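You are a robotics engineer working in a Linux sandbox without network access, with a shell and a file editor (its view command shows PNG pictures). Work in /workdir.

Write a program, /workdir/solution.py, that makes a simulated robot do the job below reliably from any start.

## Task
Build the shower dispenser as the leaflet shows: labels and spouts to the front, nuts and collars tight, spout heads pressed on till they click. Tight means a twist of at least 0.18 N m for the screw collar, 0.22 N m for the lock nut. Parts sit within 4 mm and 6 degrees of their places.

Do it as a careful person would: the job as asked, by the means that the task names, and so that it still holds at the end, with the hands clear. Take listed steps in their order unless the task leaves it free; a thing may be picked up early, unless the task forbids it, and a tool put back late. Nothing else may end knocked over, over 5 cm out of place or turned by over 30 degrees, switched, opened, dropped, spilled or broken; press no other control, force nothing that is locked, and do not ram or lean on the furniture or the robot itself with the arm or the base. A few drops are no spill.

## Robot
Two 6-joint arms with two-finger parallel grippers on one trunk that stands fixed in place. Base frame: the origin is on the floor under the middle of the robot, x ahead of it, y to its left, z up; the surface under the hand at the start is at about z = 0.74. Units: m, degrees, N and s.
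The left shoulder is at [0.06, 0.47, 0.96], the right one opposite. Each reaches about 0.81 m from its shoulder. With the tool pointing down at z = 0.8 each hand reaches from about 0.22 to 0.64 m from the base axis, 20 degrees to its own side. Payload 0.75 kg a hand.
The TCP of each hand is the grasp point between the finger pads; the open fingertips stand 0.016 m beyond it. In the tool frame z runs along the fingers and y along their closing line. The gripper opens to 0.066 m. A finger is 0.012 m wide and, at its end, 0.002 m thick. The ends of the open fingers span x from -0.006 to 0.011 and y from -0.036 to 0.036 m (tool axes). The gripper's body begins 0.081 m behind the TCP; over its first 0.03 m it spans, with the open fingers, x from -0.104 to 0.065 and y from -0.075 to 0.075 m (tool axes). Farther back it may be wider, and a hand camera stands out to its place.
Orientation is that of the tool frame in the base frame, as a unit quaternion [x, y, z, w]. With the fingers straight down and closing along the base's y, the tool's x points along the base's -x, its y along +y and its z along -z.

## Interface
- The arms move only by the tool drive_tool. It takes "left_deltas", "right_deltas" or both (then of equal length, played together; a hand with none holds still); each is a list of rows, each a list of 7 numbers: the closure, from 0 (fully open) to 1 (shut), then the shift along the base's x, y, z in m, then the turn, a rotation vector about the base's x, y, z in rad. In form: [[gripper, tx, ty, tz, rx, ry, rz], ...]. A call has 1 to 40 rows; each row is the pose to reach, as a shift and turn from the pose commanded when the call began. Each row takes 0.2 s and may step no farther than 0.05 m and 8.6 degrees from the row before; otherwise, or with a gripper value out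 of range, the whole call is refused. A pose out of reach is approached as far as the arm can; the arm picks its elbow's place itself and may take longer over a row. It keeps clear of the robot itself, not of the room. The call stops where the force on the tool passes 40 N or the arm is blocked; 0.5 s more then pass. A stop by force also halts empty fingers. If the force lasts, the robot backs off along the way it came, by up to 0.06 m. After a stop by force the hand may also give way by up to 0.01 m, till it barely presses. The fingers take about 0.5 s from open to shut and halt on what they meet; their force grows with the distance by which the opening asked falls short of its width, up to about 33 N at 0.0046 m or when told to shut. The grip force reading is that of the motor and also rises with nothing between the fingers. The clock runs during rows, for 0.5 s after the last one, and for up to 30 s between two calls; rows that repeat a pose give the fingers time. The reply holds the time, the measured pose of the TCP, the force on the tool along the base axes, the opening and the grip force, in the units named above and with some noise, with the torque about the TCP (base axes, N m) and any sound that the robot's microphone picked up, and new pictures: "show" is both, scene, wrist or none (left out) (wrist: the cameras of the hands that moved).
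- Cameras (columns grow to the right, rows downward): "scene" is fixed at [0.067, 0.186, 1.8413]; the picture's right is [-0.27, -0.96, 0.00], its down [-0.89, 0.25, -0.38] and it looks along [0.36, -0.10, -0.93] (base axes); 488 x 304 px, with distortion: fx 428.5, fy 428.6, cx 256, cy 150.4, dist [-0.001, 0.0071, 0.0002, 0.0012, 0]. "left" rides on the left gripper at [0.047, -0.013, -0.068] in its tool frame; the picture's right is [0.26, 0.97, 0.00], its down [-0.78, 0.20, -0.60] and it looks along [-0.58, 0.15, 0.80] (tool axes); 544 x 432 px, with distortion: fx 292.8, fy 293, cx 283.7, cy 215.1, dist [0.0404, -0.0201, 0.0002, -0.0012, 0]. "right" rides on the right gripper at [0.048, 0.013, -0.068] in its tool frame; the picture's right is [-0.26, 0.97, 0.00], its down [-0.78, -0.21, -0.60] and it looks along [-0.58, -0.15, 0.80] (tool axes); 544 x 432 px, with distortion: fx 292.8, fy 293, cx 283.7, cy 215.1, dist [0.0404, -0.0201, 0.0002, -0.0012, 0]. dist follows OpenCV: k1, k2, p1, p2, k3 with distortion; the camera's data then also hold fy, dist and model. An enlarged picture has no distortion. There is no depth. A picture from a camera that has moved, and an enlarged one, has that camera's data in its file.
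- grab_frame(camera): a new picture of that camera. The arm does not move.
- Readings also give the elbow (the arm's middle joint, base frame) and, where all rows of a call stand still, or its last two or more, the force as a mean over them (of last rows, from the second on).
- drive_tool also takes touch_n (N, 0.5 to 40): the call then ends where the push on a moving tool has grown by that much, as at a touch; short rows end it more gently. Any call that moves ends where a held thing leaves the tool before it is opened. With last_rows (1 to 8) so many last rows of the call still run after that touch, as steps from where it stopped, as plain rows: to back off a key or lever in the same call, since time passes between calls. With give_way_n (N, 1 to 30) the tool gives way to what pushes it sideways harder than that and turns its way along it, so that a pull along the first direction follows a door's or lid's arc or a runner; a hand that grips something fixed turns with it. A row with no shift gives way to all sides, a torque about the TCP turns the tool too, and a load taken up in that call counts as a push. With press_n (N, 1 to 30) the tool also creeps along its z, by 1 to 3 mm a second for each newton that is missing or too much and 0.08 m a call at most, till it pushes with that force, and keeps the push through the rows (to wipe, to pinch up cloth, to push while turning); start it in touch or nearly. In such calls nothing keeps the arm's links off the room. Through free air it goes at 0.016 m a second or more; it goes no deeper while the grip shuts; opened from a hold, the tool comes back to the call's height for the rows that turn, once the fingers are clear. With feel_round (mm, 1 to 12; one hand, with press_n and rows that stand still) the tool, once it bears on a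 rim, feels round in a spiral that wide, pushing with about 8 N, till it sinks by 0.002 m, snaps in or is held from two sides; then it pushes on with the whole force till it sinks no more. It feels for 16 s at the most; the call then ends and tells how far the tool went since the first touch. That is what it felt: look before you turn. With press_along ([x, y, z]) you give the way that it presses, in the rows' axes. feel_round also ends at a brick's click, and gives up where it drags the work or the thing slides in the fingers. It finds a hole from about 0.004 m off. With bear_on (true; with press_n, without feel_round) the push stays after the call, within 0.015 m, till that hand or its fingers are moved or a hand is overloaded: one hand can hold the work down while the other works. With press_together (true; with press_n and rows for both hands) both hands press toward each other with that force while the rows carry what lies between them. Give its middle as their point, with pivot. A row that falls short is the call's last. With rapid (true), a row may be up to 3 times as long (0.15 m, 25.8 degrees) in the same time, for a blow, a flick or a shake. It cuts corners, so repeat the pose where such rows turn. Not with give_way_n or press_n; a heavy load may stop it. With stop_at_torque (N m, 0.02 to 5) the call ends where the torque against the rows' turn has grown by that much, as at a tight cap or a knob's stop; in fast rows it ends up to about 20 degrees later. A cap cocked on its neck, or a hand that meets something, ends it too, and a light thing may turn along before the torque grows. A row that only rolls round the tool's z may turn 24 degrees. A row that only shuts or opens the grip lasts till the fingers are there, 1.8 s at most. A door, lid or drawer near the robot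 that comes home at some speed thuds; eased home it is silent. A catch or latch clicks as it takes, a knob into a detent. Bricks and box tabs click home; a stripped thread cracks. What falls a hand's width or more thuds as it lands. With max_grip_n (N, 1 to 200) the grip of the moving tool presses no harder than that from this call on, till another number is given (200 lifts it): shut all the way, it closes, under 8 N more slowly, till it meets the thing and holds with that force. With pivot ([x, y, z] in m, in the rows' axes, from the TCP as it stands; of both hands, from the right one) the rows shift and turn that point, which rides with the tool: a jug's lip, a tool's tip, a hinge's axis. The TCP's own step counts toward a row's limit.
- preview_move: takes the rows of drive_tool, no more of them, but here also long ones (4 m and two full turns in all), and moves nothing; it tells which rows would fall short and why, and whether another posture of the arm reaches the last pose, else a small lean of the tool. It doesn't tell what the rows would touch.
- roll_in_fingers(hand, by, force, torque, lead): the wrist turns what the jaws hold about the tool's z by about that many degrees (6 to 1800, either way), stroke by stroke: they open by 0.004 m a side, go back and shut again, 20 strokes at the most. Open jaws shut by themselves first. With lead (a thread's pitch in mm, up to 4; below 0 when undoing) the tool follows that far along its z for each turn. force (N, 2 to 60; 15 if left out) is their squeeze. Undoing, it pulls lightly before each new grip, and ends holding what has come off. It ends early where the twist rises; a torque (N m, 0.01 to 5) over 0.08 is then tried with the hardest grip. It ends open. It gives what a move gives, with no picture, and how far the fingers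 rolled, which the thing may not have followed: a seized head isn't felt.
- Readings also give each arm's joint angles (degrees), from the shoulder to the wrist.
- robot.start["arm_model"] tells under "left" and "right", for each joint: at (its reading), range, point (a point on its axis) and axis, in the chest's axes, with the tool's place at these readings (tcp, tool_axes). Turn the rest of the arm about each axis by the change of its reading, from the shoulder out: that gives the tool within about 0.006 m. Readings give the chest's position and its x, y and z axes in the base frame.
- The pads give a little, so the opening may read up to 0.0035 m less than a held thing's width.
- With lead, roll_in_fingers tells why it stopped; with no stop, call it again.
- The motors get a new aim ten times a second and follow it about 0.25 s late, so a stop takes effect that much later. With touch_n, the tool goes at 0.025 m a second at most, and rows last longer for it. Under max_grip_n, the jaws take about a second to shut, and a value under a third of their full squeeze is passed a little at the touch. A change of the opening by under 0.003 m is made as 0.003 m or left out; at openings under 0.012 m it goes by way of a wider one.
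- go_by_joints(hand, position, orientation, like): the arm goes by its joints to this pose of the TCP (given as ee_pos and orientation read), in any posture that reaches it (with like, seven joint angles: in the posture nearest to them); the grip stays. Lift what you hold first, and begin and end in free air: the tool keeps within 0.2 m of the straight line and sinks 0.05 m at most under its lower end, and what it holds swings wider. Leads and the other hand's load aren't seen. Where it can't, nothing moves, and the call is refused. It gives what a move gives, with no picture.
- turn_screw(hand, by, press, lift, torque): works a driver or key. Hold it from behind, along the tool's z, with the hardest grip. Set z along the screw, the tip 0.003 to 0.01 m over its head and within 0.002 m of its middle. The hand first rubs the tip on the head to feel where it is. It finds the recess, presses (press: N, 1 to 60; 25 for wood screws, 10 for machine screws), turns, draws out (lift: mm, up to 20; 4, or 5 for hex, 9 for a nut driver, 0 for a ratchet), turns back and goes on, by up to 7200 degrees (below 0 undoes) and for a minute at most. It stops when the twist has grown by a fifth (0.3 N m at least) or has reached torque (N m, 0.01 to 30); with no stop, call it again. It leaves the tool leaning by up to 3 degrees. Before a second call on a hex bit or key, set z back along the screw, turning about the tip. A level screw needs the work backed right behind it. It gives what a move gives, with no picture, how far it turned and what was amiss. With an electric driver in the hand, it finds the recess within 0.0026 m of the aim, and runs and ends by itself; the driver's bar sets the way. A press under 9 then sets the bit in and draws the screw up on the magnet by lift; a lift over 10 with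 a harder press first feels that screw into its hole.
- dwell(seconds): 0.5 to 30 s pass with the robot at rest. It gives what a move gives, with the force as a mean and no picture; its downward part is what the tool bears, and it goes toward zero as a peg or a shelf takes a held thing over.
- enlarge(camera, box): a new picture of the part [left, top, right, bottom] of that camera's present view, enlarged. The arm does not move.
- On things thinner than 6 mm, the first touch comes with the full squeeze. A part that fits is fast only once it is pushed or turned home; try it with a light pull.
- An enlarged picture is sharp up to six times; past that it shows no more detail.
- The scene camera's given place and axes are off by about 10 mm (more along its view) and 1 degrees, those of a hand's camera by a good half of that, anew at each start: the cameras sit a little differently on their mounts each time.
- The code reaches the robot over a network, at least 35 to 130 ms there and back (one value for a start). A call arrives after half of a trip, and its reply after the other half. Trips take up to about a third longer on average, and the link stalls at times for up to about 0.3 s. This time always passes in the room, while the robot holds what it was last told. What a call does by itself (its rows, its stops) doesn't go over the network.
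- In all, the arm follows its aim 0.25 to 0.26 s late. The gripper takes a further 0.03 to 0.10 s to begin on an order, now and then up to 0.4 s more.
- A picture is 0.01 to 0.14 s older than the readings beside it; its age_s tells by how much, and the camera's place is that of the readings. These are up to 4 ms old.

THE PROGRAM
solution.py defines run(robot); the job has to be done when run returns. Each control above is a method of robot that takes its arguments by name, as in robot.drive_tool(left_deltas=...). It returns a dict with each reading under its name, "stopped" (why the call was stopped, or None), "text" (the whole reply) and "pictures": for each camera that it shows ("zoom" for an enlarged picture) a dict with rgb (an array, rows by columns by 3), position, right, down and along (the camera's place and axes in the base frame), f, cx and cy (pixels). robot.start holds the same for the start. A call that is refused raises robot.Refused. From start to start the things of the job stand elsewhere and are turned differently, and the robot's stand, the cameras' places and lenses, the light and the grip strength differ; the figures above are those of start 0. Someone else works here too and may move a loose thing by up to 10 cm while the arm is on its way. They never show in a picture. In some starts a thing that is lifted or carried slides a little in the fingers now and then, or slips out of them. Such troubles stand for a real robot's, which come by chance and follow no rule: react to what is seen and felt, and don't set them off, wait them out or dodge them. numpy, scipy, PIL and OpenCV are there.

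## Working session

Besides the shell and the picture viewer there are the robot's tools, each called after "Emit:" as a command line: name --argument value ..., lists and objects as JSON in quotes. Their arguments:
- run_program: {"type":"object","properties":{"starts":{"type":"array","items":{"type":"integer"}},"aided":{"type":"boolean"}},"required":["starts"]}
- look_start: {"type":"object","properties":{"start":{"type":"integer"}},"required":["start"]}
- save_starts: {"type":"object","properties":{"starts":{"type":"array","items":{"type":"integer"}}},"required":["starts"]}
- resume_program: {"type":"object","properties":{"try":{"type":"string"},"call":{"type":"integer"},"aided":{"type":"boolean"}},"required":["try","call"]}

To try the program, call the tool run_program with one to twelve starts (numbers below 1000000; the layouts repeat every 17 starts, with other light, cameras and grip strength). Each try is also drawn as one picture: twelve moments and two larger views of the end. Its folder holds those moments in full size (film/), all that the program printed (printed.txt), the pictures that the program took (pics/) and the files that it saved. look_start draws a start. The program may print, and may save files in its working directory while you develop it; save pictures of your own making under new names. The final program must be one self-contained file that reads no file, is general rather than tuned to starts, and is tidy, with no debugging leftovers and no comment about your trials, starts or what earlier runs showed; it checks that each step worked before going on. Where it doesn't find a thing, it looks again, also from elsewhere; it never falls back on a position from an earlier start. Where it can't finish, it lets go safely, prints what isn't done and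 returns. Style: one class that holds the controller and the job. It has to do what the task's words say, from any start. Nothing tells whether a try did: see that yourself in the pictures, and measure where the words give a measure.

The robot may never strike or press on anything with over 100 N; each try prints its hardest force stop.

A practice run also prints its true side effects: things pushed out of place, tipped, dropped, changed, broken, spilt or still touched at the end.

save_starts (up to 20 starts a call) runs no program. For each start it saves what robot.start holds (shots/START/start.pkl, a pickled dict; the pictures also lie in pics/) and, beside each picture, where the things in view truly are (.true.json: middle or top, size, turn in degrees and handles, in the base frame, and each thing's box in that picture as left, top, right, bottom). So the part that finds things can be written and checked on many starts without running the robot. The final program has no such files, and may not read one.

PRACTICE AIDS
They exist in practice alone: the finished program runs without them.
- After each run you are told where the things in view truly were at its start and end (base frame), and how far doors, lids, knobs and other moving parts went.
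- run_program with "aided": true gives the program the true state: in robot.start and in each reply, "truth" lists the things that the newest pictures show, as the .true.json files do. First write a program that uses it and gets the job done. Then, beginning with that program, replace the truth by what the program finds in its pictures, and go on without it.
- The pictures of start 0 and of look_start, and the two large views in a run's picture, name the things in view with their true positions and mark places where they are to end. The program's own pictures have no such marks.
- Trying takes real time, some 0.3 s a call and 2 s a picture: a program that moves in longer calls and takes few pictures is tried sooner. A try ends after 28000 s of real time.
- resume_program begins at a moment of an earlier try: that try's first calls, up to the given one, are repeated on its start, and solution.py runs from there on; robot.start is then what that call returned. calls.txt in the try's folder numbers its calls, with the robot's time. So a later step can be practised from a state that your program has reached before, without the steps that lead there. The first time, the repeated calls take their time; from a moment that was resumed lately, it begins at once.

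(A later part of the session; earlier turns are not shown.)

```bash
cd /workdir && wc -l src/* && cat src/a_geo.py src/b_shape.py src/c_view.py
```

```text
    99 src/a_geo.py
   115 src/b_shape.py
   156 src/c_view.py
    50 src/d_finger.py
   110 src/e_arm.py
   206 src/f_parts.py
    75 src/f_room.py
   160 src/g_find.py
   269 src/h_ctrl.py
   209 src/i_move.py
   181 src/j_work.py
    79 src/k_screw.py
    81 src/l_stock.py
   159 src/m_job.py
  1949 total
"""Build the shower dispenser of the leaflet with two soft arms and their hand cameras."""

import itertools
from types import SimpleNamespace

import cv2
import numpy as np

MM = 1e-3
DEG = np.pi / 180
UP = np.array([0.0, 0.0, 1.0])
TABLE = 0.74
HANDS = ("left", "right")
FULL_OPENING = 0.066


# ---------------------------------------------------------------- rigid motions

def turn(vector):
    return cv2.Rodrigues(np.asarray(vector, float))[0]


def turn_y(angle):
    c, s = np.cos(angle), np.sin(angle)
    return np.array([[c, 0, s], [0, 1, 0], [-s, 0, c]])


def turn_z(angle):
    c, s = np.cos(angle), np.sin(angle)
    return np.array([[c, -s, 0], [s, c, 0], [0, 0, 1]])


def rotvec(matrix):
    sine = np.array([matrix[2, 1] - matrix[1, 2], matrix[0, 2] - matrix[2, 0], matrix[1, 0] - matrix[0, 1]]) / 2
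    angle = np.arctan2(norm(sine), (np.trace(matrix[:3, :3]) - 1) / 2)
    if angle > 3:
        return cv2.Rodrigues(np.ascontiguousarray(matrix[:3, :3]))[0].ravel()
    return sine / np.sinc(angle / np.pi)


def frame(place=(0, 0, 0), axes=None):
    pose = np.eye(4)
    pose[:3, 3] = place
    if axes is not None:
        pose[:3, :3] = axes
    return pose


def flat(x, y, yaw=0.0, z=TABLE):
    return frame((x, y, z), turn_z(yaw))


def inverse(pose):
    return frame(-pose[:3, :3].T @ pose[:3, 3], pose[:3, :3].T)


def apply(pose, points):
    return np.asarray(points) @ pose[:3, :3].T + pose[:3, 3]


def nudge(six):
    """The small motion of a shift and a rotation vector."""
    return frame(six[:3], turn(six[3:]))


def gap(first, second):
    """The motion from one pose to another, in the first one's axes."""
    step = inverse(first) @ second
    return np.r_[step[:3, 3], rotvec(step)]


def carry_over(pose):
    """The matrix that takes a small motion in this pose's frame into the frame that the pose is given in."""
    axes = pose[:3, :3]
    return np.block([[axes, np.cross(pose[:3, 3], axes.T).T], [np.zeros((3, 3)), axes]])


def shifted(pose, shift):
    return frame(pose[:3, 3] + shift, pose[:3, :3])


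def yaw_of(pose):
    return np.arctan2(pose[1, 0], pose[0, 0])


def tilt_of(pose):
    return np.arccos(np.clip(pose[2, 2], -1, 1))


def wrap(angle, period=2 * np.pi):
    return (angle + period / 2) % period - period / 2


def unit(vectors):
    return vectors / (np.linalg.norm(vectors, axis=-1, keepdims=True) + 1e-12)


def norm(vector):
    return float(np.linalg.norm(vector))
# ---------------------------------------------------------------- shapes
# A shape is a list of pieces in millimetres: edges that a body shows and solids that hide edges.

def line(start, end, radius=0.0, outward=(0, 0, 0)):
    """An edge; with a radius, the outlines of a cylinder, or of the quarter of it that faces outward."""
    return [("line", start, end, radius, outward)]


def rect(x0, x1, y0, y1, z, corner=0.0):
    return (sum((line((x, y0 + corner, z), (x, y1 - corner, z)) for x in (x0, x1)), [])
            + sum((line((x0 + corner, y, z), (x1 - corner, y, z)) for y in (y0, y1)), []))


def ring(radius, z, x=0.0, y=0.0):
    return [("ring", x, y, radius, z)]


def flank(radius, z0, z1, x=0.0, y=0.0):
    """The two outlines of an upright cylinder; where they lie depends on the eye."""
    return line((x, y, z0), (x, y, z1), radius)


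def box(x0, x1, y0, y1, z0, z1):
    return [("box", min(x0, x1), min(y0, y1), z0, max(x0, x1), max(y0, y1), z1)]


def rod(radius, z0, z1, x=0.0, y=0.0):
    return [("rod", x, y, radius, z0, z1)]


def drum(radius, z0, z1, x=0.0, y=0.0):
    return ring(radius, z0, x, y) + ring(radius, z1, x, y) + flank(radius, z0, z1, x, y) + rod(radius, z0, z1, x, y)


def rounded(x0, x1, y0, y1, z0, z1, radius):
    """A block with rounded edges."""
    outer, pieces = np.array([[x0, y0, z0], [x1, y1, z1]], float), []
    inner = outer + [[radius], [-radius]]
    for axis in np.eye(3, dtype=bool):
        pieces += box(*np.where(axis, outer, inner).T.ravel())
        for corner in itertools.product(*inner.T):
            if corner @ axis == inner[0] @ axis:
                pieces += line(corner, np.where(axis, inner[1], corner), radius, np.sign(corner - inner.mean(0)) * ~axis)
    return pieces + [rod(radius, *inner[:, 2], *corner)[0] for corner in itertools.product(*inner.T[:2])]


def steps_along(length, spacing):
    count = max(2, round(length / spacing))
    return (np.arange(count) + 0.5) / count


def sample_shape(pieces, spacing):
    """Points along the shape's edges with their directions, and its solids, in metres."""
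    edges = [np.zeros((0, 10))]
    for form, *sizes in pieces:
        if form == "line":
            start, end, radius, outward = sizes
            run = np.subtract(end, start)
            edges += [np.r_[start + step * run, unit(run), side, outward][None]
                      for side in {radius, -radius} for step in steps_along(norm(run), spacing)]
        elif form == "ring":
            x, y, radius, z = sizes
            angle = 2 * np.pi * steps_along(max(2 * np.pi * radius, 8 * spacing), spacing)
            c, s = np.cos(angle), np.sin(angle)
            edges.append(np.c_[x + radius * c, y + radius * s, z + 0 * c, -s, c, np.zeros((len(c), 5))])
    points, ways, radii, outwards = np.split(np.concatenate(edges), (3, 6, 7), 1)
    boxes, rods = ([piece[1:] for piece in pieces if piece[0] == form] for form in ("box", "rod"))
    hulls = [list(itertools.product(*zip(sizes[:3], sizes[3:]))) for sizes in boxes]
    hulls += [[(x + radius * np.cos(angle), y + radius * np.sin(angle), z) for angle in np.arange(12) * 30 * DEG
               for z in (z0, z1)] for x, y, radius, z0, z1 in rods]
    corners = np.concatenate([points] + hulls) * MM
    return SimpleNamespace(points=points * MM, ways=ways * spacing * MM, radii=radii[:, 0] * MM, outwards=outwards,
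                           boxes=np.reshape(boxes, (-1, 2, 3)) * MM, rods=np.reshape(rods, (-1, 5)) * MM,
                           hulls=[np.array(hull) * MM for hull in hulls], low=corners.min(0), high=corners.max(0))


def shape_edges(shape, eye):
    """All edge points and directions for an eye at this place in the shape's frame."""
    radii, aside = shape.radii[:, None], np.cross(unit(shape.ways), eye - shape.points)
    cosine = abs(radii) / np.maximum(np.linalg.norm(aside, axis=1, keepdims=True), abs(radii) + 1e-9)
    toward = np.cross(unit(aside), unit(shape.ways))
    return shape.points + abs(radii) * cosine * toward + radii * np.sqrt(1 - cosine ** 2) * unit(aside), shape.ways


def hidden_by(shape, points, eye, grow=-0.3 * MM):
    """Which points the shape's solids hide from the eye."""
    rays = eye - points
    rays[np.abs(rays) < 1e-9] = 1e-9
    hidden = np.zeros(len(points), bool)
    for low, high in shape.boxes:
        a, b = (low - grow - points) / rays, (high + grow - points) / rays
        enter, leave = np.minimum(a, b).max(1), np.maximum(a, b).min(1)
        hidden |= (enter < leave) & (leave > 0) & (enter < 1)
    square = (rays[:, :2] ** 2).sum(1)
    for x, y, radius, z0, z1 in shape.rods:
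        off = points[:, :2] - (x, y)
        nearest = -(off * rays[:, :2]).sum(1) / square
        half = nearest ** 2 - ((off ** 2).sum(1) - (radius + grow) ** 2) / square
        root = np.sqrt(np.maximum(half, 0))
        a, b = (z0 - grow - points[:, 2]) / rays[:, 2], (z1 + grow - points[:, 2]) / rays[:, 2]
        enter = np.maximum(nearest - root, np.minimum(a, b))
        leave = np.minimum(nearest + root, np.maximum(a, b))
        hidden |= (half > 0) & (enter < leave) & (leave > 0) & (enter < 1)
    return hidden


def visible_edges(shape, pose, eye, others=()):
    """The edges of a shape at this pose that neither it nor the other (shape, pose) pairs hide."""
    own_eye = apply(inverse(pose), eye)
    points, ways = shape_edges(shape, own_eye)
    keep = ((points - shape.points) * shape.outwards >= 0).all(1) & ~hidden_by(shape, points, own_eye)
    for other, other_pose in others:
        back = inverse(other_pose)
        keep &= ~hidden_by(other, apply(back @ pose, points), apply(back, eye), grow=1.0 * MM)
    return points[keep], ways[keep]
# ---------------------------------------------------------------- pictures and edge fitting

GRAIN = 0.35 * MM


def make_view(picture, hand, joints, opening):
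    """One picture of a hand camera, with the readings taken beside it."""
    rgb = picture["rgb"]
    return SimpleNamespace(
        hand=hand, joints=joints, opening=opening, rgb=rgb, size=np.array(rgb.shape[1::-1]),
        focal=np.array([picture["f"], picture.get("fy", picture["f"])]),
        middle=np.array([picture["cx"], picture["cy"]]), lens=np.array(picture.get("dist", np.zeros(5)), float),
        free=np.ones(rgb.shape[:2], np.uint8), camera=None, blurred={})


def project(view, points):
    """Pixels of points given in the camera's frame."""
    xy = np.clip(points[..., :2] / np.maximum(points[..., 2:], 1e-4), -1.6, 1.6)
    k1, k2, p1, p2 = view.lens[:4]
    x, y = xy[..., 0], xy[..., 1]
    r2 = np.minimum(x * x + y * y, 1.8)
    scale = 1 + k1 * r2 + k2 * r2 * r2
    bent = np.stack([x * scale + 2 * p1 * x * y + p2 * (r2 + 2 * x * x),
                     y * scale + 2 * p2 * x * y + p1 * (r2 + 2 * y * y)], -1)
    return bent * view.focal + view.middle


def pixels_of(view, points):
    return project(view, apply(inverse(view.camera), points))


def on_level(view, pixels, height):
    """Where the pixels' rays meet a level plane."""
    pixels, eye = np.asarray(pixels, float), view.camera[:3, 3]
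    rays = np.concatenate([(pixels - view.middle) / view.focal, np.ones_like(pixels[..., :1])], -1)
    for _ in range(3):
        rays[..., :2] += (pixels - project(view, rays)) / view.focal
    rays = rays @ view.camera[:3, :3].T
    return eye + rays * ((height - eye[2]) / np.minimum(rays[..., 2:], -1e-3))


def shows(view, pixels, margin=3):
    inside = ((pixels >= margin) & (pixels < view.size - 1 - margin)).all(-1)
    at = np.clip(pixels, 0, view.size - 1).astype(int)
    return inside & (view.free[at[..., 1], at[..., 0]] > 0)


def colours(view, pixels, blur=0.7):
    if blur not in view.blurred:
        view.blurred[blur] = cv2.GaussianBlur(view.rgb.astype(np.float32), (0, 0), blur)
    rows = pixels.reshape(-1, pixels.shape[-2], 2).astype(np.float32)
    found = cv2.remap(view.blurred[blur], rows, None, cv2.INTER_LINEAR, borderMode=cv2.BORDER_REPLICATE)
    return found.reshape(*pixels.shape[:-1], 3)


def edge_peaks(view, pixels, ways, normals, reach):
    """Where edges cross each normal within reach: offsets in pixels and strengths from 0 to 1."""
    step = 1.0 if reach > 10 else 0.5
    across = np.arange(-reach - 3, reach + 3.1, step)
    length = np.clip(np.linalg.norm(ways, axis=1), 2, 14)[:, None, None, None]
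    along = np.linspace(-0.5, 0.5, 7)[None, :, None, None] * length * unit(ways)[:, None, None]
    centres = pixels[:, None] + across[None, :, None] * normals[:, None]
    band = colours(view, centres[:, None] + along).mean(1)
    span = round(1 / step)
    slope = np.zeros_like(band)
    slope[:, span:-span] = band[:, 2 * span:] - band[:, :-2 * span]
    grey = slope.mean(2)
    size = np.sqrt(grey ** 2 + 0.7 * (slope - grey[..., None]).var(2))
    level = cv2.blur(band.mean(2), (8 * span + 1, 1))
    contrast = size / (1.5 + 0.018 * level)
    left, here, right = size[:, :-2], size[:, 1:-1], size[:, 2:]
    peak = (here >= left) & (here > right) & shows(view, centres[:, 1:-1], 1)
    strength = np.where(peak, contrast[:, 1:-1] ** 2 / (1 + contrast[:, 1:-1] ** 2), 0)
    strength *= 0.7 + 0.3 * np.tanh(contrast[:, 1:-1] / 5)
    offset = across[1:-1] + step * np.clip(0.5 * (left - right) / (left - 2 * here + right - 1e-6), -0.5, 0.5)
    best = np.argsort(-strength, 1)[:, :3 + reach // 5]
    return np.take_along_axis(offset, best, 1), np.take_along_axis(strength, best, 1)


def gather_edges(sights, values, covariance, least_reach):
    """Edge peaks beside every visible model edge, and how the edges move with the values.

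    A sight is a view with a function that takes the values and gives the visible edge points and
    their directions in the model's frame, and one that gives the model's pose in the camera.
    """
    slopes, offsets, strengths = [], [], []
    tiny = 1e-5
    for view, edges, place in sights:
        points, ways = edges(values)
        pose = place(values)
        local = apply(pose, points)
        pixels = project(view, local)
        keep = shows(view, pixels) & (local[:, 2] > 0.015)
        if keep.sum() < 3:
            continue
        points, ways, pixels = points[keep], ways[keep], pixels[keep]
        grain = np.maximum(1, GRAIN * view.focal[0] / local[keep, 2:])
        runs = project(view, apply(pose, points + ways / 2)) - project(view, apply(pose, points - ways / 2))
        normals = unit(runs[:, ::-1] * (1, -1))
        slope = np.stack([((project(view, apply(place(values + tiny * way), points)) - pixels) * normals).sum(1)
                          for way in np.eye(len(values))], 1) / (tiny * grain)
        spread = np.sqrt(np.einsum("ij,jk,ik->i", slope, covariance, slope))
        reach = int(np.clip(2.8 * np.percentile(spread, 90), least_reach, 70))
        offset, strength = edge_peaks(view, pixels, runs, normals * grain, reach)
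        pad = ((0, 0), (0, 17 - offset.shape[1]))
        slopes.append(slope)
        offsets.append(np.pad(offset, pad))
        strengths.append(np.pad(strength, pad))
    if not slopes:
        return None
    offsets, strengths = np.concatenate(offsets), np.concatenate(strengths)
    used = max(1, int((strengths > 0).any(0).sum()))
    return np.concatenate(slopes), offsets[:, :used].astype(np.float32), strengths[:, :used].astype(np.float32)


def settle(slopes, offsets, strengths, steps, pull, prior, width):
    """Move each guess to the edge peaks within about width pixels; gives the guesses and their scores."""
    for _ in range(3):
        miss = offsets[None] - (steps @ slopes.T).astype(np.float32)[..., None]
        vote = strengths[None] / (1 + (miss / width) ** 2) ** 2
        best = vote.argmax(2)[..., None]
        vote, miss = np.take_along_axis(vote, best, 2)[..., 0], np.take_along_axis(miss, best, 2)[..., 0]
        weight = vote / (2 * width ** 2)
        information = (slopes.T[None] * weight[:, None]) @ slopes
        push = (weight * miss) @ slopes - (steps - pull) @ prior
        steps = steps + np.linalg.solve(information + prior, push[..., None])[..., 0]
    scores = vote.sum(1) - 0.5 * np.einsum("ij,jk,ik->i", steps - pull, prior, steps - pull)
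    return steps, scores, information, vote


def fit_edges(sights, covariance, guesses=60):
    """The values, zero beforehand with this covariance, that lay the model's edges on the pictures'."""
    covariance = np.asarray(covariance, float)
    if covariance.ndim == 1:
        covariance = np.diag(covariance ** 2)
    prior, size = np.linalg.inv(covariance), len(covariance)
    values = np.zeros(size)
    found = gather_edges(sights, values, covariance, 5)
    if found is None:
        return SimpleNamespace(values=values, information=prior * 0, share=0.0, count=0)
    few = [part[::max(1, len(part) // 250)] for part in found]
    spread = np.sqrt(np.einsum("ij,jk,ik->i", few[0], covariance, few[0])).mean()
    steps = np.random.default_rng(0).multivariate_normal(values, 1.3 * covariance, guesses)
    steps[0] = 0
    width = np.clip(spread / 3, 1.5, 6)
    for share in (1, 0.6, 0.35):
        steps, scores, _, _ = settle(*few, steps, values, prior, max(1.5, share * width))
        steps = steps[np.argsort(-scores)[:max(1, len(steps) // 3)]]
    values = steps[0]
    for width in (2.0, 1.0):
        found = gather_edges(sights, values, covariance * 0, 6)
        if found is None:
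            return SimpleNamespace(values=values, information=prior * 0, share=0.0, count=0)
        step, _, information, vote = settle(*found, np.zeros((1, size)), -values, prior, width)
        values = values + step[0]
    return SimpleNamespace(values=values, information=information[0], share=float(vote.mean()), count=vote.shape[1])
```

```bash
cd /workdir && cat src/d_finger.py src/e_arm.py src/f_parts.py src/f_room.py
```

```text
# ---------------------------------------------------------------- the fingers, as a hand camera sees them

FINGER_EDGES = (((8.0, 0.0, 16.0), (0.5, 0.0, 16.0)),
                ((-1.4, 0.2, 13.4), (-19.1, 5.1, -35.6)),
                ((9.8, 3.3, 13.4), (17.7, 20.1, -25.6)))
FINGER_BLADE = ((9.5, 0, 16), (9.5, 2.3, 16), (-0.5, 0, 16), (-0.5, 2, 16), (20.5, 5.5, -39), (20.5, 25.8, -39),
                (-20.4, 5.5, -39), (-20.4, 22, -39))
FINGER_ROOT = ((20, 5.4, -37), (20, 26, -37), (26, 6, -42), (26, 27, -42), (30.5, 7, -50), (30.5, 27, -50),
               (31, 8, -64), (31, 27, -64), (-20.4, 5.5, -39), (-29, 8, -64), (-29, 27, -64))


def both_fingers(points, opening):
    points = np.array(points, float) * MM + (0, opening / 2, 0)
    return points, points * (1, -1, 1)


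def finger_edges(opening):
    shape = sample_shape([line(*ends / MM)[0] for edge in FINGER_EDGES for ends in both_fingers(edge, opening)], 1.6)
    return shape.points, shape.ways


def mask_fingers(view, mount):
    view.free[:] = 1
    for part in (FINGER_BLADE, FINGER_ROOT):
        for points in both_fingers(part, view.opening):
            local = apply(inverse(mount), points)
            pixels = local[:, :2] / np.maximum(local[:, 2:], 2 * MM) * view.focal + view.middle
            cv2.fillConvexPoly(view.free, cv2.convexHull(pixels.astype(np.int32)), 0)
    margin = 2 * int(2 + view.focal[0] / 200) + 1
    view.free = cv2.erode(view.free, np.ones((margin, margin), np.uint8))


def find_mount(views, given):
    """The camera's true pose on its gripper, from the fingers' outlines."""
    shifts = np.array(list(itertools.product(np.arange(-18, 18.1, 1.5), repeat=3))) * MM
    shifts = shifts[np.linalg.norm(shifts, axis=1) < 22 * MM]
    scores = np.zeros(len(shifts))
    for view in views:
        view.free[:] = 1
        points, ways = (part[::4] for part in finger_edges(view.opening))
        local = apply(inverse(given), points)[None] - shifts[:, None]
        pixels = project(view, local)
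        normals = unit((project(view, local + ways @ given[:3, :3]) - pixels)[..., ::-1] * (1, -1))
        one, other = (colours(view, pixels + side * normals, 2.0).mean(-1) for side in (-5, 5))
        scores += (np.minimum(abs(one - other) / (one + other + 10), 0.35) * shows(view, pixels)).mean(1)
    rough = given @ frame(shifts[scores.argmax()])
    fit = fit_edges([(view, lambda values, view=view: finger_edges(view.opening),
                      lambda values: inverse(rough @ nudge(values))) for view in views],
                    [2.5 * MM] * 3 + [0.35 * DEG] * 3)
    return rough @ nudge(fit.values), fit.share
# ---------------------------------------------------------------- the arms

UPPER_ARM, FOREARM, ELBOW_OFFSET, TOOL_LENGTH = 0.3, 0.3, 0.05955, 0.1997
SIDE = {"left": 1, "right": -1}
JOINT_LOW = np.array([-170, -100, 16, -170, -100, -170]) * DEG
JOINT_HIGH = np.array([170, 66, 172, 170, 121, 170]) * DEG
JOINT_PLAY = np.array([[0.28, 0.22, 0.15, 0.1, 0.08, 0.15], [0, 0.06, 0.055, 0, 0, 0]]) * DEG
JOINT_SAG = np.array([[0, 0.21, 0, 0, 0, 0], [0, 0.13, 0.13, 0.5, 0.4, 0]]) * DEG
STIFFNESS = np.array([200, 200, 200, 60, 60, 60])
LEARNING = np.array([0.3, 0.35, 0.3, 0.2, 0.25, 0.15])
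ERROR_SPREAD = np.r_[[3 * DEG] * 6, np.array([0.01, 0.2, 0.3, 0.7, 0.7, 0.01]) * DEG, [0.4 * MM] * 3, [0.3 * DEG] * 3]


def other_hand(hand):
    return HANDS[1 - HANDS.index(hand)]


def shoulder_of(hand):
    return np.array([0.06, SIDE[hand] * 0.47, 0.96])


def chain(hand, joints):
    """The elbow, the wrist, the tool's pose and the six joint axes."""
    s = -SIDE[hand]
    upper = turn_z(s * joints[0]) @ turn_y(joints[1])
    fore = upper @ turn_y(joints[2])
    rolled = fore @ turn_z(s * joints[3])
    tool = rolled @ turn_y(joints[4]) @ turn_z(s * joints[5])
    elbow = shoulder_of(hand) + upper @ (ELBOW_OFFSET, 0, UPPER_ARM)
    wrist = elbow + FOREARM * fore[:, 2]
    axes = np.array([s * UP, upper[:, 1], upper[:, 1], s * fore[:, 2], rolled[:, 1], s * tool[:, 2]])
    return elbow, wrist, frame(wrist + TOOL_LENGTH * tool[:, 2], tool), axes


def forward(hand, joints):
    return chain(hand, joints)[2]


def backward(hand, pose, like=None):
    """The joint angles for a pose, elbow up; None where the wrist cannot get there."""
    s = -SIDE[hand]
    wrist = pose[:3, 3] - TOOL_LENGTH * pose[:3, 2] - shoulder_of(hand)
    upper, lean = np.hypot(UPPER_ARM, ELBOW_OFFSET), np.arctan2(ELBOW_OFFSET, UPPER_ARM)
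    cosine = (wrist @ wrist - upper ** 2 - FOREARM ** 2) / (2 * upper * FOREARM)
    if abs(cosine) > 1:
        return None
    bend, azimuth = np.arccos(cosine), np.arctan2(wrist[1], wrist[0])
    lift = (np.arctan2(np.hypot(*wrist[:2]), wrist[2])
            - np.arctan2(FOREARM * np.sin(bend), upper + FOREARM * np.cos(bend)))
    rest = (turn_z(azimuth) @ turn_y(lift + bend)).T @ pose[:3, :3]
    joints = np.array([s * azimuth, lift - lean, bend + lean, s * np.arctan2(rest[1, 2], rest[0, 2]),
                       np.arccos(np.clip(rest[2, 2], -1, 1)), s * np.arctan2(rest[2, 1], -rest[2, 0])])
    if like is not None:
        joints[5] = like[5] + wrap(joints[5] - like[5])
    return joints


def jacobian(hand, joints, point=None):
    """How a point on the tool shifts and turns with each joint, in the base's axes."""
    elbow, wrist, tool, axes = chain(hand, joints)
    pivots = np.array([shoulder_of(hand)] * 2 + [elbow] + [wrist] * 3)
    return np.r_[np.cross(axes, (tool[:3, 3] if point is None else point) - pivots).T, axes.T]


def weight_torques(hand, joints):
    """Roughly what the arm's own weight asks of each joint, in N m."""
    elbow, wrist, tool, axes = chain(hand, joints)
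    pivots = np.array([shoulder_of(hand)] * 2 + [elbow] + [wrist] * 3)
    levers = 0.9 * (apply(tool, (-0.012, 0, -0.115)) - pivots)
    levers[:3] += 0.8 * ((elbow + wrist) / 2 - pivots[:3])
    levers[:2] += 0.8 * (elbow - pivots[:2]) / 2
    return 9.81 * (levers[:, 0] * axes[:, 1] - levers[:, 1] * axes[:, 0])


def slackness(hand, joints):
    """How far each joint sags below its aim, and by how much friction lets it stop short."""
    weight = weight_torques(hand, joints)
    return JOINT_SAG[0] + JOINT_SAG[1] * weight, JOINT_PLAY[0] + JOINT_PLAY[1] * abs(weight)


def joint_errors(hand, joints, errors):
    """How far the true joints stand from their readings: fixed offsets and bending under weight."""
    return errors[:6] + errors[6:12] * weight_torques(hand, joints)


def within_limits(joints):
    return joints is not None and bool(np.all((joints > JOINT_LOW) & (joints < JOINT_HIGH))) and joints[4] > 12 * DEG


def read_joints(reply, hand):
    """The six joint angles, refined by the tool's place, which is read more finely."""
    angles = np.array(reply[hand + "_joint angles"]) * DEG
    joints = np.r_[angles[:2], angles[3:]]
    slopes = np.r_[jacobian(hand, joints)[:3] / (0.1 * MM), np.eye(6) / (0.03 * DEG)]
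    misses = np.r_[reply[hand + "_ee_pos"] - forward(hand, joints)[:3, 3], np.zeros(6)] / (0.1 * MM)
    return joints + np.linalg.lstsq(slopes, misses, rcond=None)[0]


def tool_axes(yaw=0.0, lean=0.0, toward=0.0):
    """The tool pointing down, turned by yaw, then leaned so that its tip swings toward an azimuth."""
    return turn(lean * np.array([np.sin(toward), -np.cos(toward), 0])) @ turn_z(yaw) @ np.diag([-1.0, 1, -1])


def joint_path(hand, start, end, step=0.034, count=1):
    """Joint angles along the way from start to end, near enough to each other to be rows."""
    poses = [forward(hand, start + (end - start) * share) for share in np.linspace(0, 1, 9)]
    gaps = np.array([gap(*pair) for pair in zip(poses, poses[1:])])
    shift, swing = (8 * np.linalg.norm(part, axis=1).max() for part in (gaps[:, :3], gaps[:, 3:]))
    count = int(np.ceil(max(count, shift / step, swing / (3.2 * step))))
    return [start + (end - start) * (index + 1) / count for index in range(count)]
# ---------------------------------------------------------------- the parts, in millimetres
# Every part stands on z = 0 with its front toward -x.

POCKETS = (72, 0, -72)
POSTS = (132, -132)
LEANS = (-40, -25, -12, 0, 10, 20, 30, 40, 50, 60, 70)


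def base_pieces():
    pieces = rect(-112, 38, -152, 152, 6) + rect(-112, 38, -152, 152, 0.5) + box(-112, 38, -152, 152, 0, 6)
    pieces += rect(-50, 34, -110, 110, 36) + box(-50, -25, -110, 110, 0, 36) + box(25, 34, -110, 110, 0, 36)
    pieces += rect(-104.5, -55.7, -101.5, 101.5, 12) + rect(-104.5, -55.7, -101.5, 101.5, 6)
    pieces += box(-111, -104.5, -109.5, 109.5, 0, 12) + box(-55.7, -50, -109.5, 109.5, 0, 12)
    for s in (-1, 1):
        pieces += line((-111, s * 109.5, 12), (-50, s * 109.5, 12)) + box(-111, -50, s * 101.5, s * 109.5, 0, 12)
        pieces += box(-25, 25, s * 25, s * 47, 0, 36) + box(-25, 25, s * 97, s * 110, 0, 36)
        pieces += ring(3.5, 7.5, -95.2, s * 135) + ring(3.5, 7.5, -45.2, s * 135)
        pieces += drum(6.9, 6, 112.3, 0, s * 132) + drum(2.6, 112.3, 125.3, 0, s * 132)
    for y in POCKETS:
        pieces += rect(-24.9, 24.9, y - 24.9, y + 24.9, 36) + rect(-24.9, 24.9, y - 24.9, y + 24.9, 6.5)
        pieces += rect(-45, -39, y - 21.4, y + 21.4, 36)
    return pieces


def pan_pieces():
    pieces = rect(-23, 23, -100, 100, 18, 4) + rect(-20.5, 20.5, -97.5, 97.5, 18, 3) + rect(-23, 23, -100, 100, 0.5, 4)
    for s in (-1, 1):
        pieces += box(s * 20.5, s * 23, -100, 100, 0, 18) + box(-23, 23, s * 97.5, s * 100, 0, 18)
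    return pieces + box(-23, 23, -100, 100, 0, 2)


def grid_pieces():
    pieces = rect(-17.3, 17.3, -93.8, 93.8, 10.6) + box(-17.3, 17.3, -93.8, 93.8, 0, 10.6) + rounded(-2.95, 2.95, -19.1, 19.1, 0, 28, 0.8)
    for s in (-1, 1):
        for x in (6.15, 9.9, 13.55):
            pieces += line((s * x, -88, 10.6), (s * x, 88, 10.6))
        for y in np.r_[-5:0, 1:6] * 15.33:
            pieces += line((-4.5, y + s * 1.96, 10.6), (4.5, y + s * 1.96, 10.6))
    return pieces


def sign_pieces():
    pieces = rect(-2.4, 2.4, -20.5, 20.5, 34) + rect(-2.4, 2.4, -20.5, 20.5, 0) + box(-2.4, 2.4, -20.5, 20.5, 0, 34)
    for x, y in itertools.product((-2.4, 2.4), (-20.5, 20.5)):
        pieces += line((x, y, 0), (x, y, 34))
    return pieces


def flask_pieces():
    return rounded(-24, 24, -24, 24, 0, 100, 5) + ring(12.9, 131) + ring(9.6, 131) + flank(13, 104, 129) + rod(12.8, 0, 131)


def yoke_pieces():
    pieces = rect(-24, 24, -148, 148, 4, 3)
    for s in (-1, 1):
        pieces += box(s * 14, s * 24, -148, 148, 0, 4) + box(-24, 24, s * 15, s * 57, 0, 4) + box(-24, 24, s * 87, s * 148, 0, 4)
    for y in POCKETS:
        pieces += ring(15.1, 4, 0, y)
    return pieces + ring(4, 4, 0, POSTS[0]) + ring(4, 4, 0, POSTS[1])


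def nut_pieces():
    pieces = ring(13.2, 17.5) + ring(3.3, 17.5) + flank(13.7, 7, 16) + ring(13.7, 6) + rod(13.7, 6, 17)
    return pieces + flank(7, 0.5, 5.5) + ring(7, 0) + rod(7, 0, 6)


def pump_pieces():
    pieces = drum(4, 134.5, 152) + drum(7, 121.5, 134.5) + drum(12.9, 118.6, 121.5)
    return pieces + flank(8, 100, 118) + rod(8, 90, 118) + flank(2.4, 1, 70) + rod(2.4, 0, 90)


def collar_pieces():
    return ring(16.5, 18.3) + ring(7.6, 18.3) + flank(17, 1, 16) + ring(17, 0.3) + rod(17, 0, 17.5)


def head_pieces():
    pieces = ring(13.5, 19) + rod(13.5, 15, 19) + ring(11.4, 0.5) + flank(11.4, 1, 9) + rod(11.4, 0, 19)
    return pieces + rounded(-46.1, -11, -5, 5, 13.2, 19, 1.5)


def leaflet_pieces():
    pieces = line((0, -210, 0), (0, 210, 0)) + box(0, 100, -210, 210, 0, 301)
    return pieces + line((0, -210, 0), (0, -210, 301)) + line((0, 210, 0), (0, 210, 301))


def grip(point, width, azimuths=range(0, 360, 15), depth=9, cost=0.0, least_lean=-90):
    """A way to hold a part: a point of it that goes round with the tool's azimuth, and its place on the pads."""
    is_round = len(azimuths) > 4
    leans = [lean for lean in (LEANS if is_round else range(-55, 71, 5)) if lean >= least_lean]
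    return SimpleNamespace(point=np.array(point) * MM, width=width * MM, azimuths=azimuths, is_round=is_round,
                           cost=cost, leans=leans, pads=np.array([3, 0, depth]) * MM)


def thread(turns, tight):
    """The turns from a thread's start down to its seat, and the twist that is tight."""
    return SimpleNamespace(turns=turns, enough=tight + 0.06, aim=tight + 0.13)


def patch(tint, points):
    """Points of a part, all at one height, that have this tint."""
    return [(np.array(tint), np.array(points) * MM)]


def round_patch(tint, radius, z):
    return patch(tint, [turn_z(angle * DEG) @ (radius, 0, z) for angle in range(0, 360, 60)])


def kind(name, pieces, spacing, period, patches, grips=(), screwed=None, stance=np.eye(4), depth=0):
    """A sort of part; period is the turn, in degrees, after which it looks and fits the same.

    It is laid out in a stance over the table, standing in its rack by a depth.
    """
    return SimpleNamespace(name=name, shape=sample_shape(pieces, spacing), period=period, patches=patches, grips=grips,
                           thread=screwed, stance=stance, depth=depth * MM)


# A tint is the logarithm of red, green and blue against the table's.
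GREY, WHITE, DARK, HOLE, BRASS = (0, 0, 0), (0.4, 0.4, 0.4), (-0.62, -0.6, -0.52), (-1, -1, -1), (0.11, -0.12, -1.1)
PRODUCTS = {"shampoo": ((0.02, -0.48, -1.38), (0.34, -0.1, -0.72)),
            "conditioner": ((-1.2, -0.33, -0.32), (-0.64, 0.04, 0.06)),
            "body wash": ((-0.47, -0.78, -0.16), (-0.04, -0.32, 0.2))}

ACROSS, ALONG = (90, 270), (0, 180)
BASE = sample_shape(base_pieces(), 4)
LEAFLET = kind("leaflet", leaflet_pieces(), 8, 70, patch(WHITE, [(0, y, 3) for y in range(-205, 206, 41)])
               + patch(DARK, [(0, y, 40) for y in (-185, -150, -115, -70, -30)]),
               stance=frame((0, 0, 6 * MM), turn_y(30 * DEG)))
PAN = kind("drip pan", pan_pieces(), 4, 180, patch(WHITE, [(0, y, 10) for y in range(-80, 81, 40)]),
           [grip((0, y, 15), 2.5, ACROSS, depth=10) for y in (-21.75, 21.75)]
           + [grip((0, 0, 14), 46, ACROSS, depth=10, cost=1)])
GRID = kind("drip grid", grid_pieces(), 3, 180, [], [grip((0, 0, 22), 5.9, ACROSS), grip((0, 0, 22), 38.2, ALONG, cost=1.5)])
SIGNS = [kind(product + " sign", sign_pieces(), 1.5, 180, patch(tints[1], [(0, y, 33) for y in range(-18, 19, 6)]),
              [grip((0, 0, 26), 4.8, ACROSS), grip((0, 0, 26), 41, ALONG, cost=0.5)], None, frame(4 * MM * UP), 10)
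         for product, tints in PRODUCTS.items()]
FLASKS = [kind(product + " flask", flask_pieces(), 3, 360, round_patch(tints[0], 17, 100) + round_patch(tints[0], 11, 131),
               [grip((0, 0, 88), 47.6, ALONG + ACROSS), grip((0, 0, 119), 25.6, cost=3)]) for product, tints in PRODUCTS.items()]
YOKE = kind("locking yoke", yoke_pieces(), 4, 180, [],
            [grip((0, 0, 2), 48, ACROSS, depth=11), grip((0, 0, 3.3), 48, ACROSS, depth=14, cost=12)]
            + [grip((1, y, 2), 44, ALONG, depth=11) for y in (-36, 36)], None, frame(12 * MM * UP))
NUT = kind("lock nut", nut_pieces(), 1.5, 15, round_patch(BRASS, 8, 17.5), [grip((0, 0, 12), 27.4)], thread(5.5, 0.22))
PUMP = kind("pump insert", pump_pieces(), 1.5, 15, round_patch(WHITE, 9, 121.5) + round_patch(WHITE, 2, 150),
            [grip((0, 0, 131), 14, depth=11, least_lean=10)], None, frame(8 * MM * UP), 119)
COLLAR = kind("screw collar", collar_pieces(), 1.5, 15, round_patch(GREY, 12, 18) + round_patch(HOLE, 2, 18),
              [grip((0, 0, 12), 34)], thread(2.1, 0.18))
HEAD = kind("spout head", head_pieces(), 1.5, 360, round_patch(DARK, 7, 19) + patch(DARK, [(-25, 0, 19), (-40, 0, 19)]),
            [grip((0, 0, 15), 27, [(side + off) % 360 for side in ALONG for off in range(-36, 37, 12)])])
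SIGN_RACK = sample_shape(box(-15.5, 15.5, -112, 112, 0, 14), 4)
PUMP_RACK = sample_shape(box(-24, 24, -90, 90, 123, 126.6) + box(-30, 30, -90, 90, 0, 6)
                         + box(-24, 24, -90, -84, 0, 126) + box(-24, 24, 84, 90, 0, 126), 4)
YOKE_RESTS = sample_shape(box(-34, 34, -120, -85, 0, 12) + box(-34, 34, 85, 120, 0, 12)
                          + box(-14, 14, -120, 120, 0, 7), 4)
ASSEMBLY = sample_shape(box(-24, 24, -148, 148, 0, 135) + box(-17, 17, -89, 89, 0, 172), 4)
TABLE_TOP = sample_shape(box(-500, 1500, -1500, 1500, -100, 0), 4)
TABLE_LOAD = sample_shape(box(170, 1500, -1500, 1500, 0, 165), 4)
NEAR_LOAD = sample_shape(rod(130, 0, 135), 4)
BACKDROP = sample_shape(box(0, 200, -350, 350, 0, 310), 4)
PLATFORM = sample_shape(box(-200, 174, -620, 620, 33, 95) + rod(60, 0, 900) + rod(90, 93, 270, 60, 470)
                        + rod(90, 93, 270, 60, -470), 4)


def thing(name, shape, pose, sort=None):
    """Something in the room; a part also has a sort, and a depth to which it stands in something."""
    return SimpleNamespace(name=name, shape=shape, pose=pose, sort=sort, depth=0.0, home=False, clicked=False,
                           faces=np.zeros(4), failures=[])


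def berth(pose, depth=0.0, rise=0.0):
    """A place that a part enters from above by a depth, of which the last rise is screwed or pressed."""
    return SimpleNamespace(pose=pose, depth=depth, rise=rise, filled=False)


def is_started(part, seat):
    """Whether a part stands on the thread or the stem of its seat."""
    miss = gap(seat.pose, part.pose)
    return norm(miss[:2]) < 4 * MM and abs(miss[2]) < seat.rise + 3 * MM


def cheapest(legs):
    return min(legs, key=lambda leg: leg.cost, default=SimpleNamespace(cost=np.inf, part=None))


def likeness_of(key, other):
    """How alike two grasps are, each given as hand, grip, lean and azimuth."""
    return (key[1] == other[1]) * (1 + 2 * (key[0] == other[0] and abs(key[2] - other[2]) < 15))


def grasp_pose(way, azimuth, lean):
    """The tool's pose in the part's frame; a lean above zero puts the camera on the lower side."""
    axes = tool_axes(azimuth * DEG, lean * DEG, azimuth * DEG)
    return frame(turn_z(azimuth * DEG) @ way.point - axes @ way.pads, axes)


def least_width(way):
    """The least opening that the fingers read with the part between them."""
    return max(0.4 * MM, way.width - 5 * MM)


def gape(way, slack):
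    """The opening that leaves this slack beside a grip."""
    return float(np.clip(way.width + 2 * slack, 0.014, FULL_OPENING))


WIDE_SLACK, NARROW_SLACK = 8 * MM, 4 * MM
HOVER, STAND_OFF = 12 * MM, 70 * MM
PLATFORM_DOUBT = 12 * MM
RELAY_COST = 5
# ---------------------------------------------------------------- keeping clear

def capsule(start, end, first, last=None):
    """Balls (x, y, z, radius), in metres, along a stretch given in millimetres."""
    start, end = np.r_[start, first], np.r_[end, first if last is None else last]
    balls, share = [], 0.0
    while share < 1:
        balls.append(start + share * (end - start))
        share += max(3, 1.1 * balls[-1][3]) / max(norm((end - start)[:3]), 1)
    return np.array(balls + [end]) * MM


FINGER_BALLS = np.r_[capsule((8.5, 1, 15), (18, 15, -42), 1, 13), capsule((0.5, 1, 15), (-17, 15, -48), 1, 13),
                     capsule((4.5, 1, 15), (0, 15, -45), 1, 13), capsule((-10, 17, -62), (10, 17, -62), 15)]
BODY_BALLS = np.r_[capsule((-10, -65, -83), (-10, 65, -83), 13), capsule((10, -65, -83), (10, 65, -83), 13),
                   capsule((-16, -72, -76), (16, -72, -76), 5), capsule((-16, 72, -76), (16, 72, -76), 5),
                   capsule((-14, 0, -108), (-52, 0, -122), 32, 19), capsule((-92, 0, -114), (-76, 0, -121), 32),
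                   capsule((51, -12, -83), (51, 12, -83), 18), capsule((0, 0, -145), (0, 0, -200), 45)]


def arm_balls(hand, joints, opening):
    """Balls that cover the fingers, the gripper and the forearm at these true joint angles."""
    elbow, wrist, tool, _ = chain(hand, joints)
    finger = FINGER_BALLS + (0, opening / 2, 0, 0)
    balls = np.r_[finger, finger * (1, -1, 1, 1), BODY_BALLS]
    balls[:, :3] = apply(tool, balls[:, :3])
    return np.r_[balls, np.c_[np.linspace(wrist, elbow, 8), np.full(8, 0.045)]]


def shape_balls(shape, pose):
    """Small balls over a part's outline."""
    return np.c_[apply(pose, shape.points), shape.radii][shape.radii >= 0][::2]


def distances(shape, points):
    """How far points in the shape's frame lie outside its solids."""
    boxes, rods, points = shape.boxes, shape.rods, points[:, None]
    beyond = np.maximum(boxes[:, 0] - points, points - boxes[:, 1])
    radial = np.linalg.norm(points[..., :2] - rods[:, :2], axis=-1) - rods[:, 2]
    axial = np.maximum(rods[:, 3] - points[..., 2], points[..., 2] - rods[:, 4])
    beyond = np.concatenate([beyond, np.stack([radial, axial, np.full_like(axial, -1)], -1)], 1)
    return (np.linalg.norm(np.maximum(beyond, 0), axis=-1) + np.minimum(beyond.max(-1), 0)).min(1)


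def is_near(one, pose):
    """Whether a thing is near enough to a pose to be in the way of a hand there."""
    return distances(one.shape, apply(inverse(one.pose), pose[None, :3, 3]))[0] < 0.33


def clearances(balls, things, enough=0.025):
    """The room between each ball and the nearest of the things, up to enough."""
    room = np.full(len(balls), enough)
    for one in things:
        local = (balls[:, :3] - one.pose[:3, 3]) @ one.pose[:3, :3]
        near = np.maximum(one.shape.low - local, local - one.shape.high).max(1) < balls[:, 3] + enough
        if near.any():
            room[near] = np.minimum(room[near], distances(one.shape, local[near]) - balls[near, 3])
    return room


def crowding(balls, things):
    """A cost that grows as the balls near the things; endless where they touch."""
    room = clearances(balls, things, 0.012)
    if room.min() < 0:
        return np.inf
    return float(np.clip(balls[:, 3] / 0.02, 0.05, 1) @ (1 - room / 0.012) ** 2)


def strain(joints):
    """A cost that grows as the elbow or the wrist straightens and as joints near their limits."""
    if joints is None or joints[2] < 25 * DEG or joints[4] < 16 * DEG:
        return np.inf
    spare = np.minimum(joints - JOINT_LOW, JOINT_HIGH - joints).min() / DEG
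    shorts = ((50 - joints[2] / DEG) / 16, (35 - joints[4] / DEG) / 15, (18 - spare) / 12)
    return sum(max(0.0, short) ** 2 for short in shorts) if spare > 3 else np.inf
```

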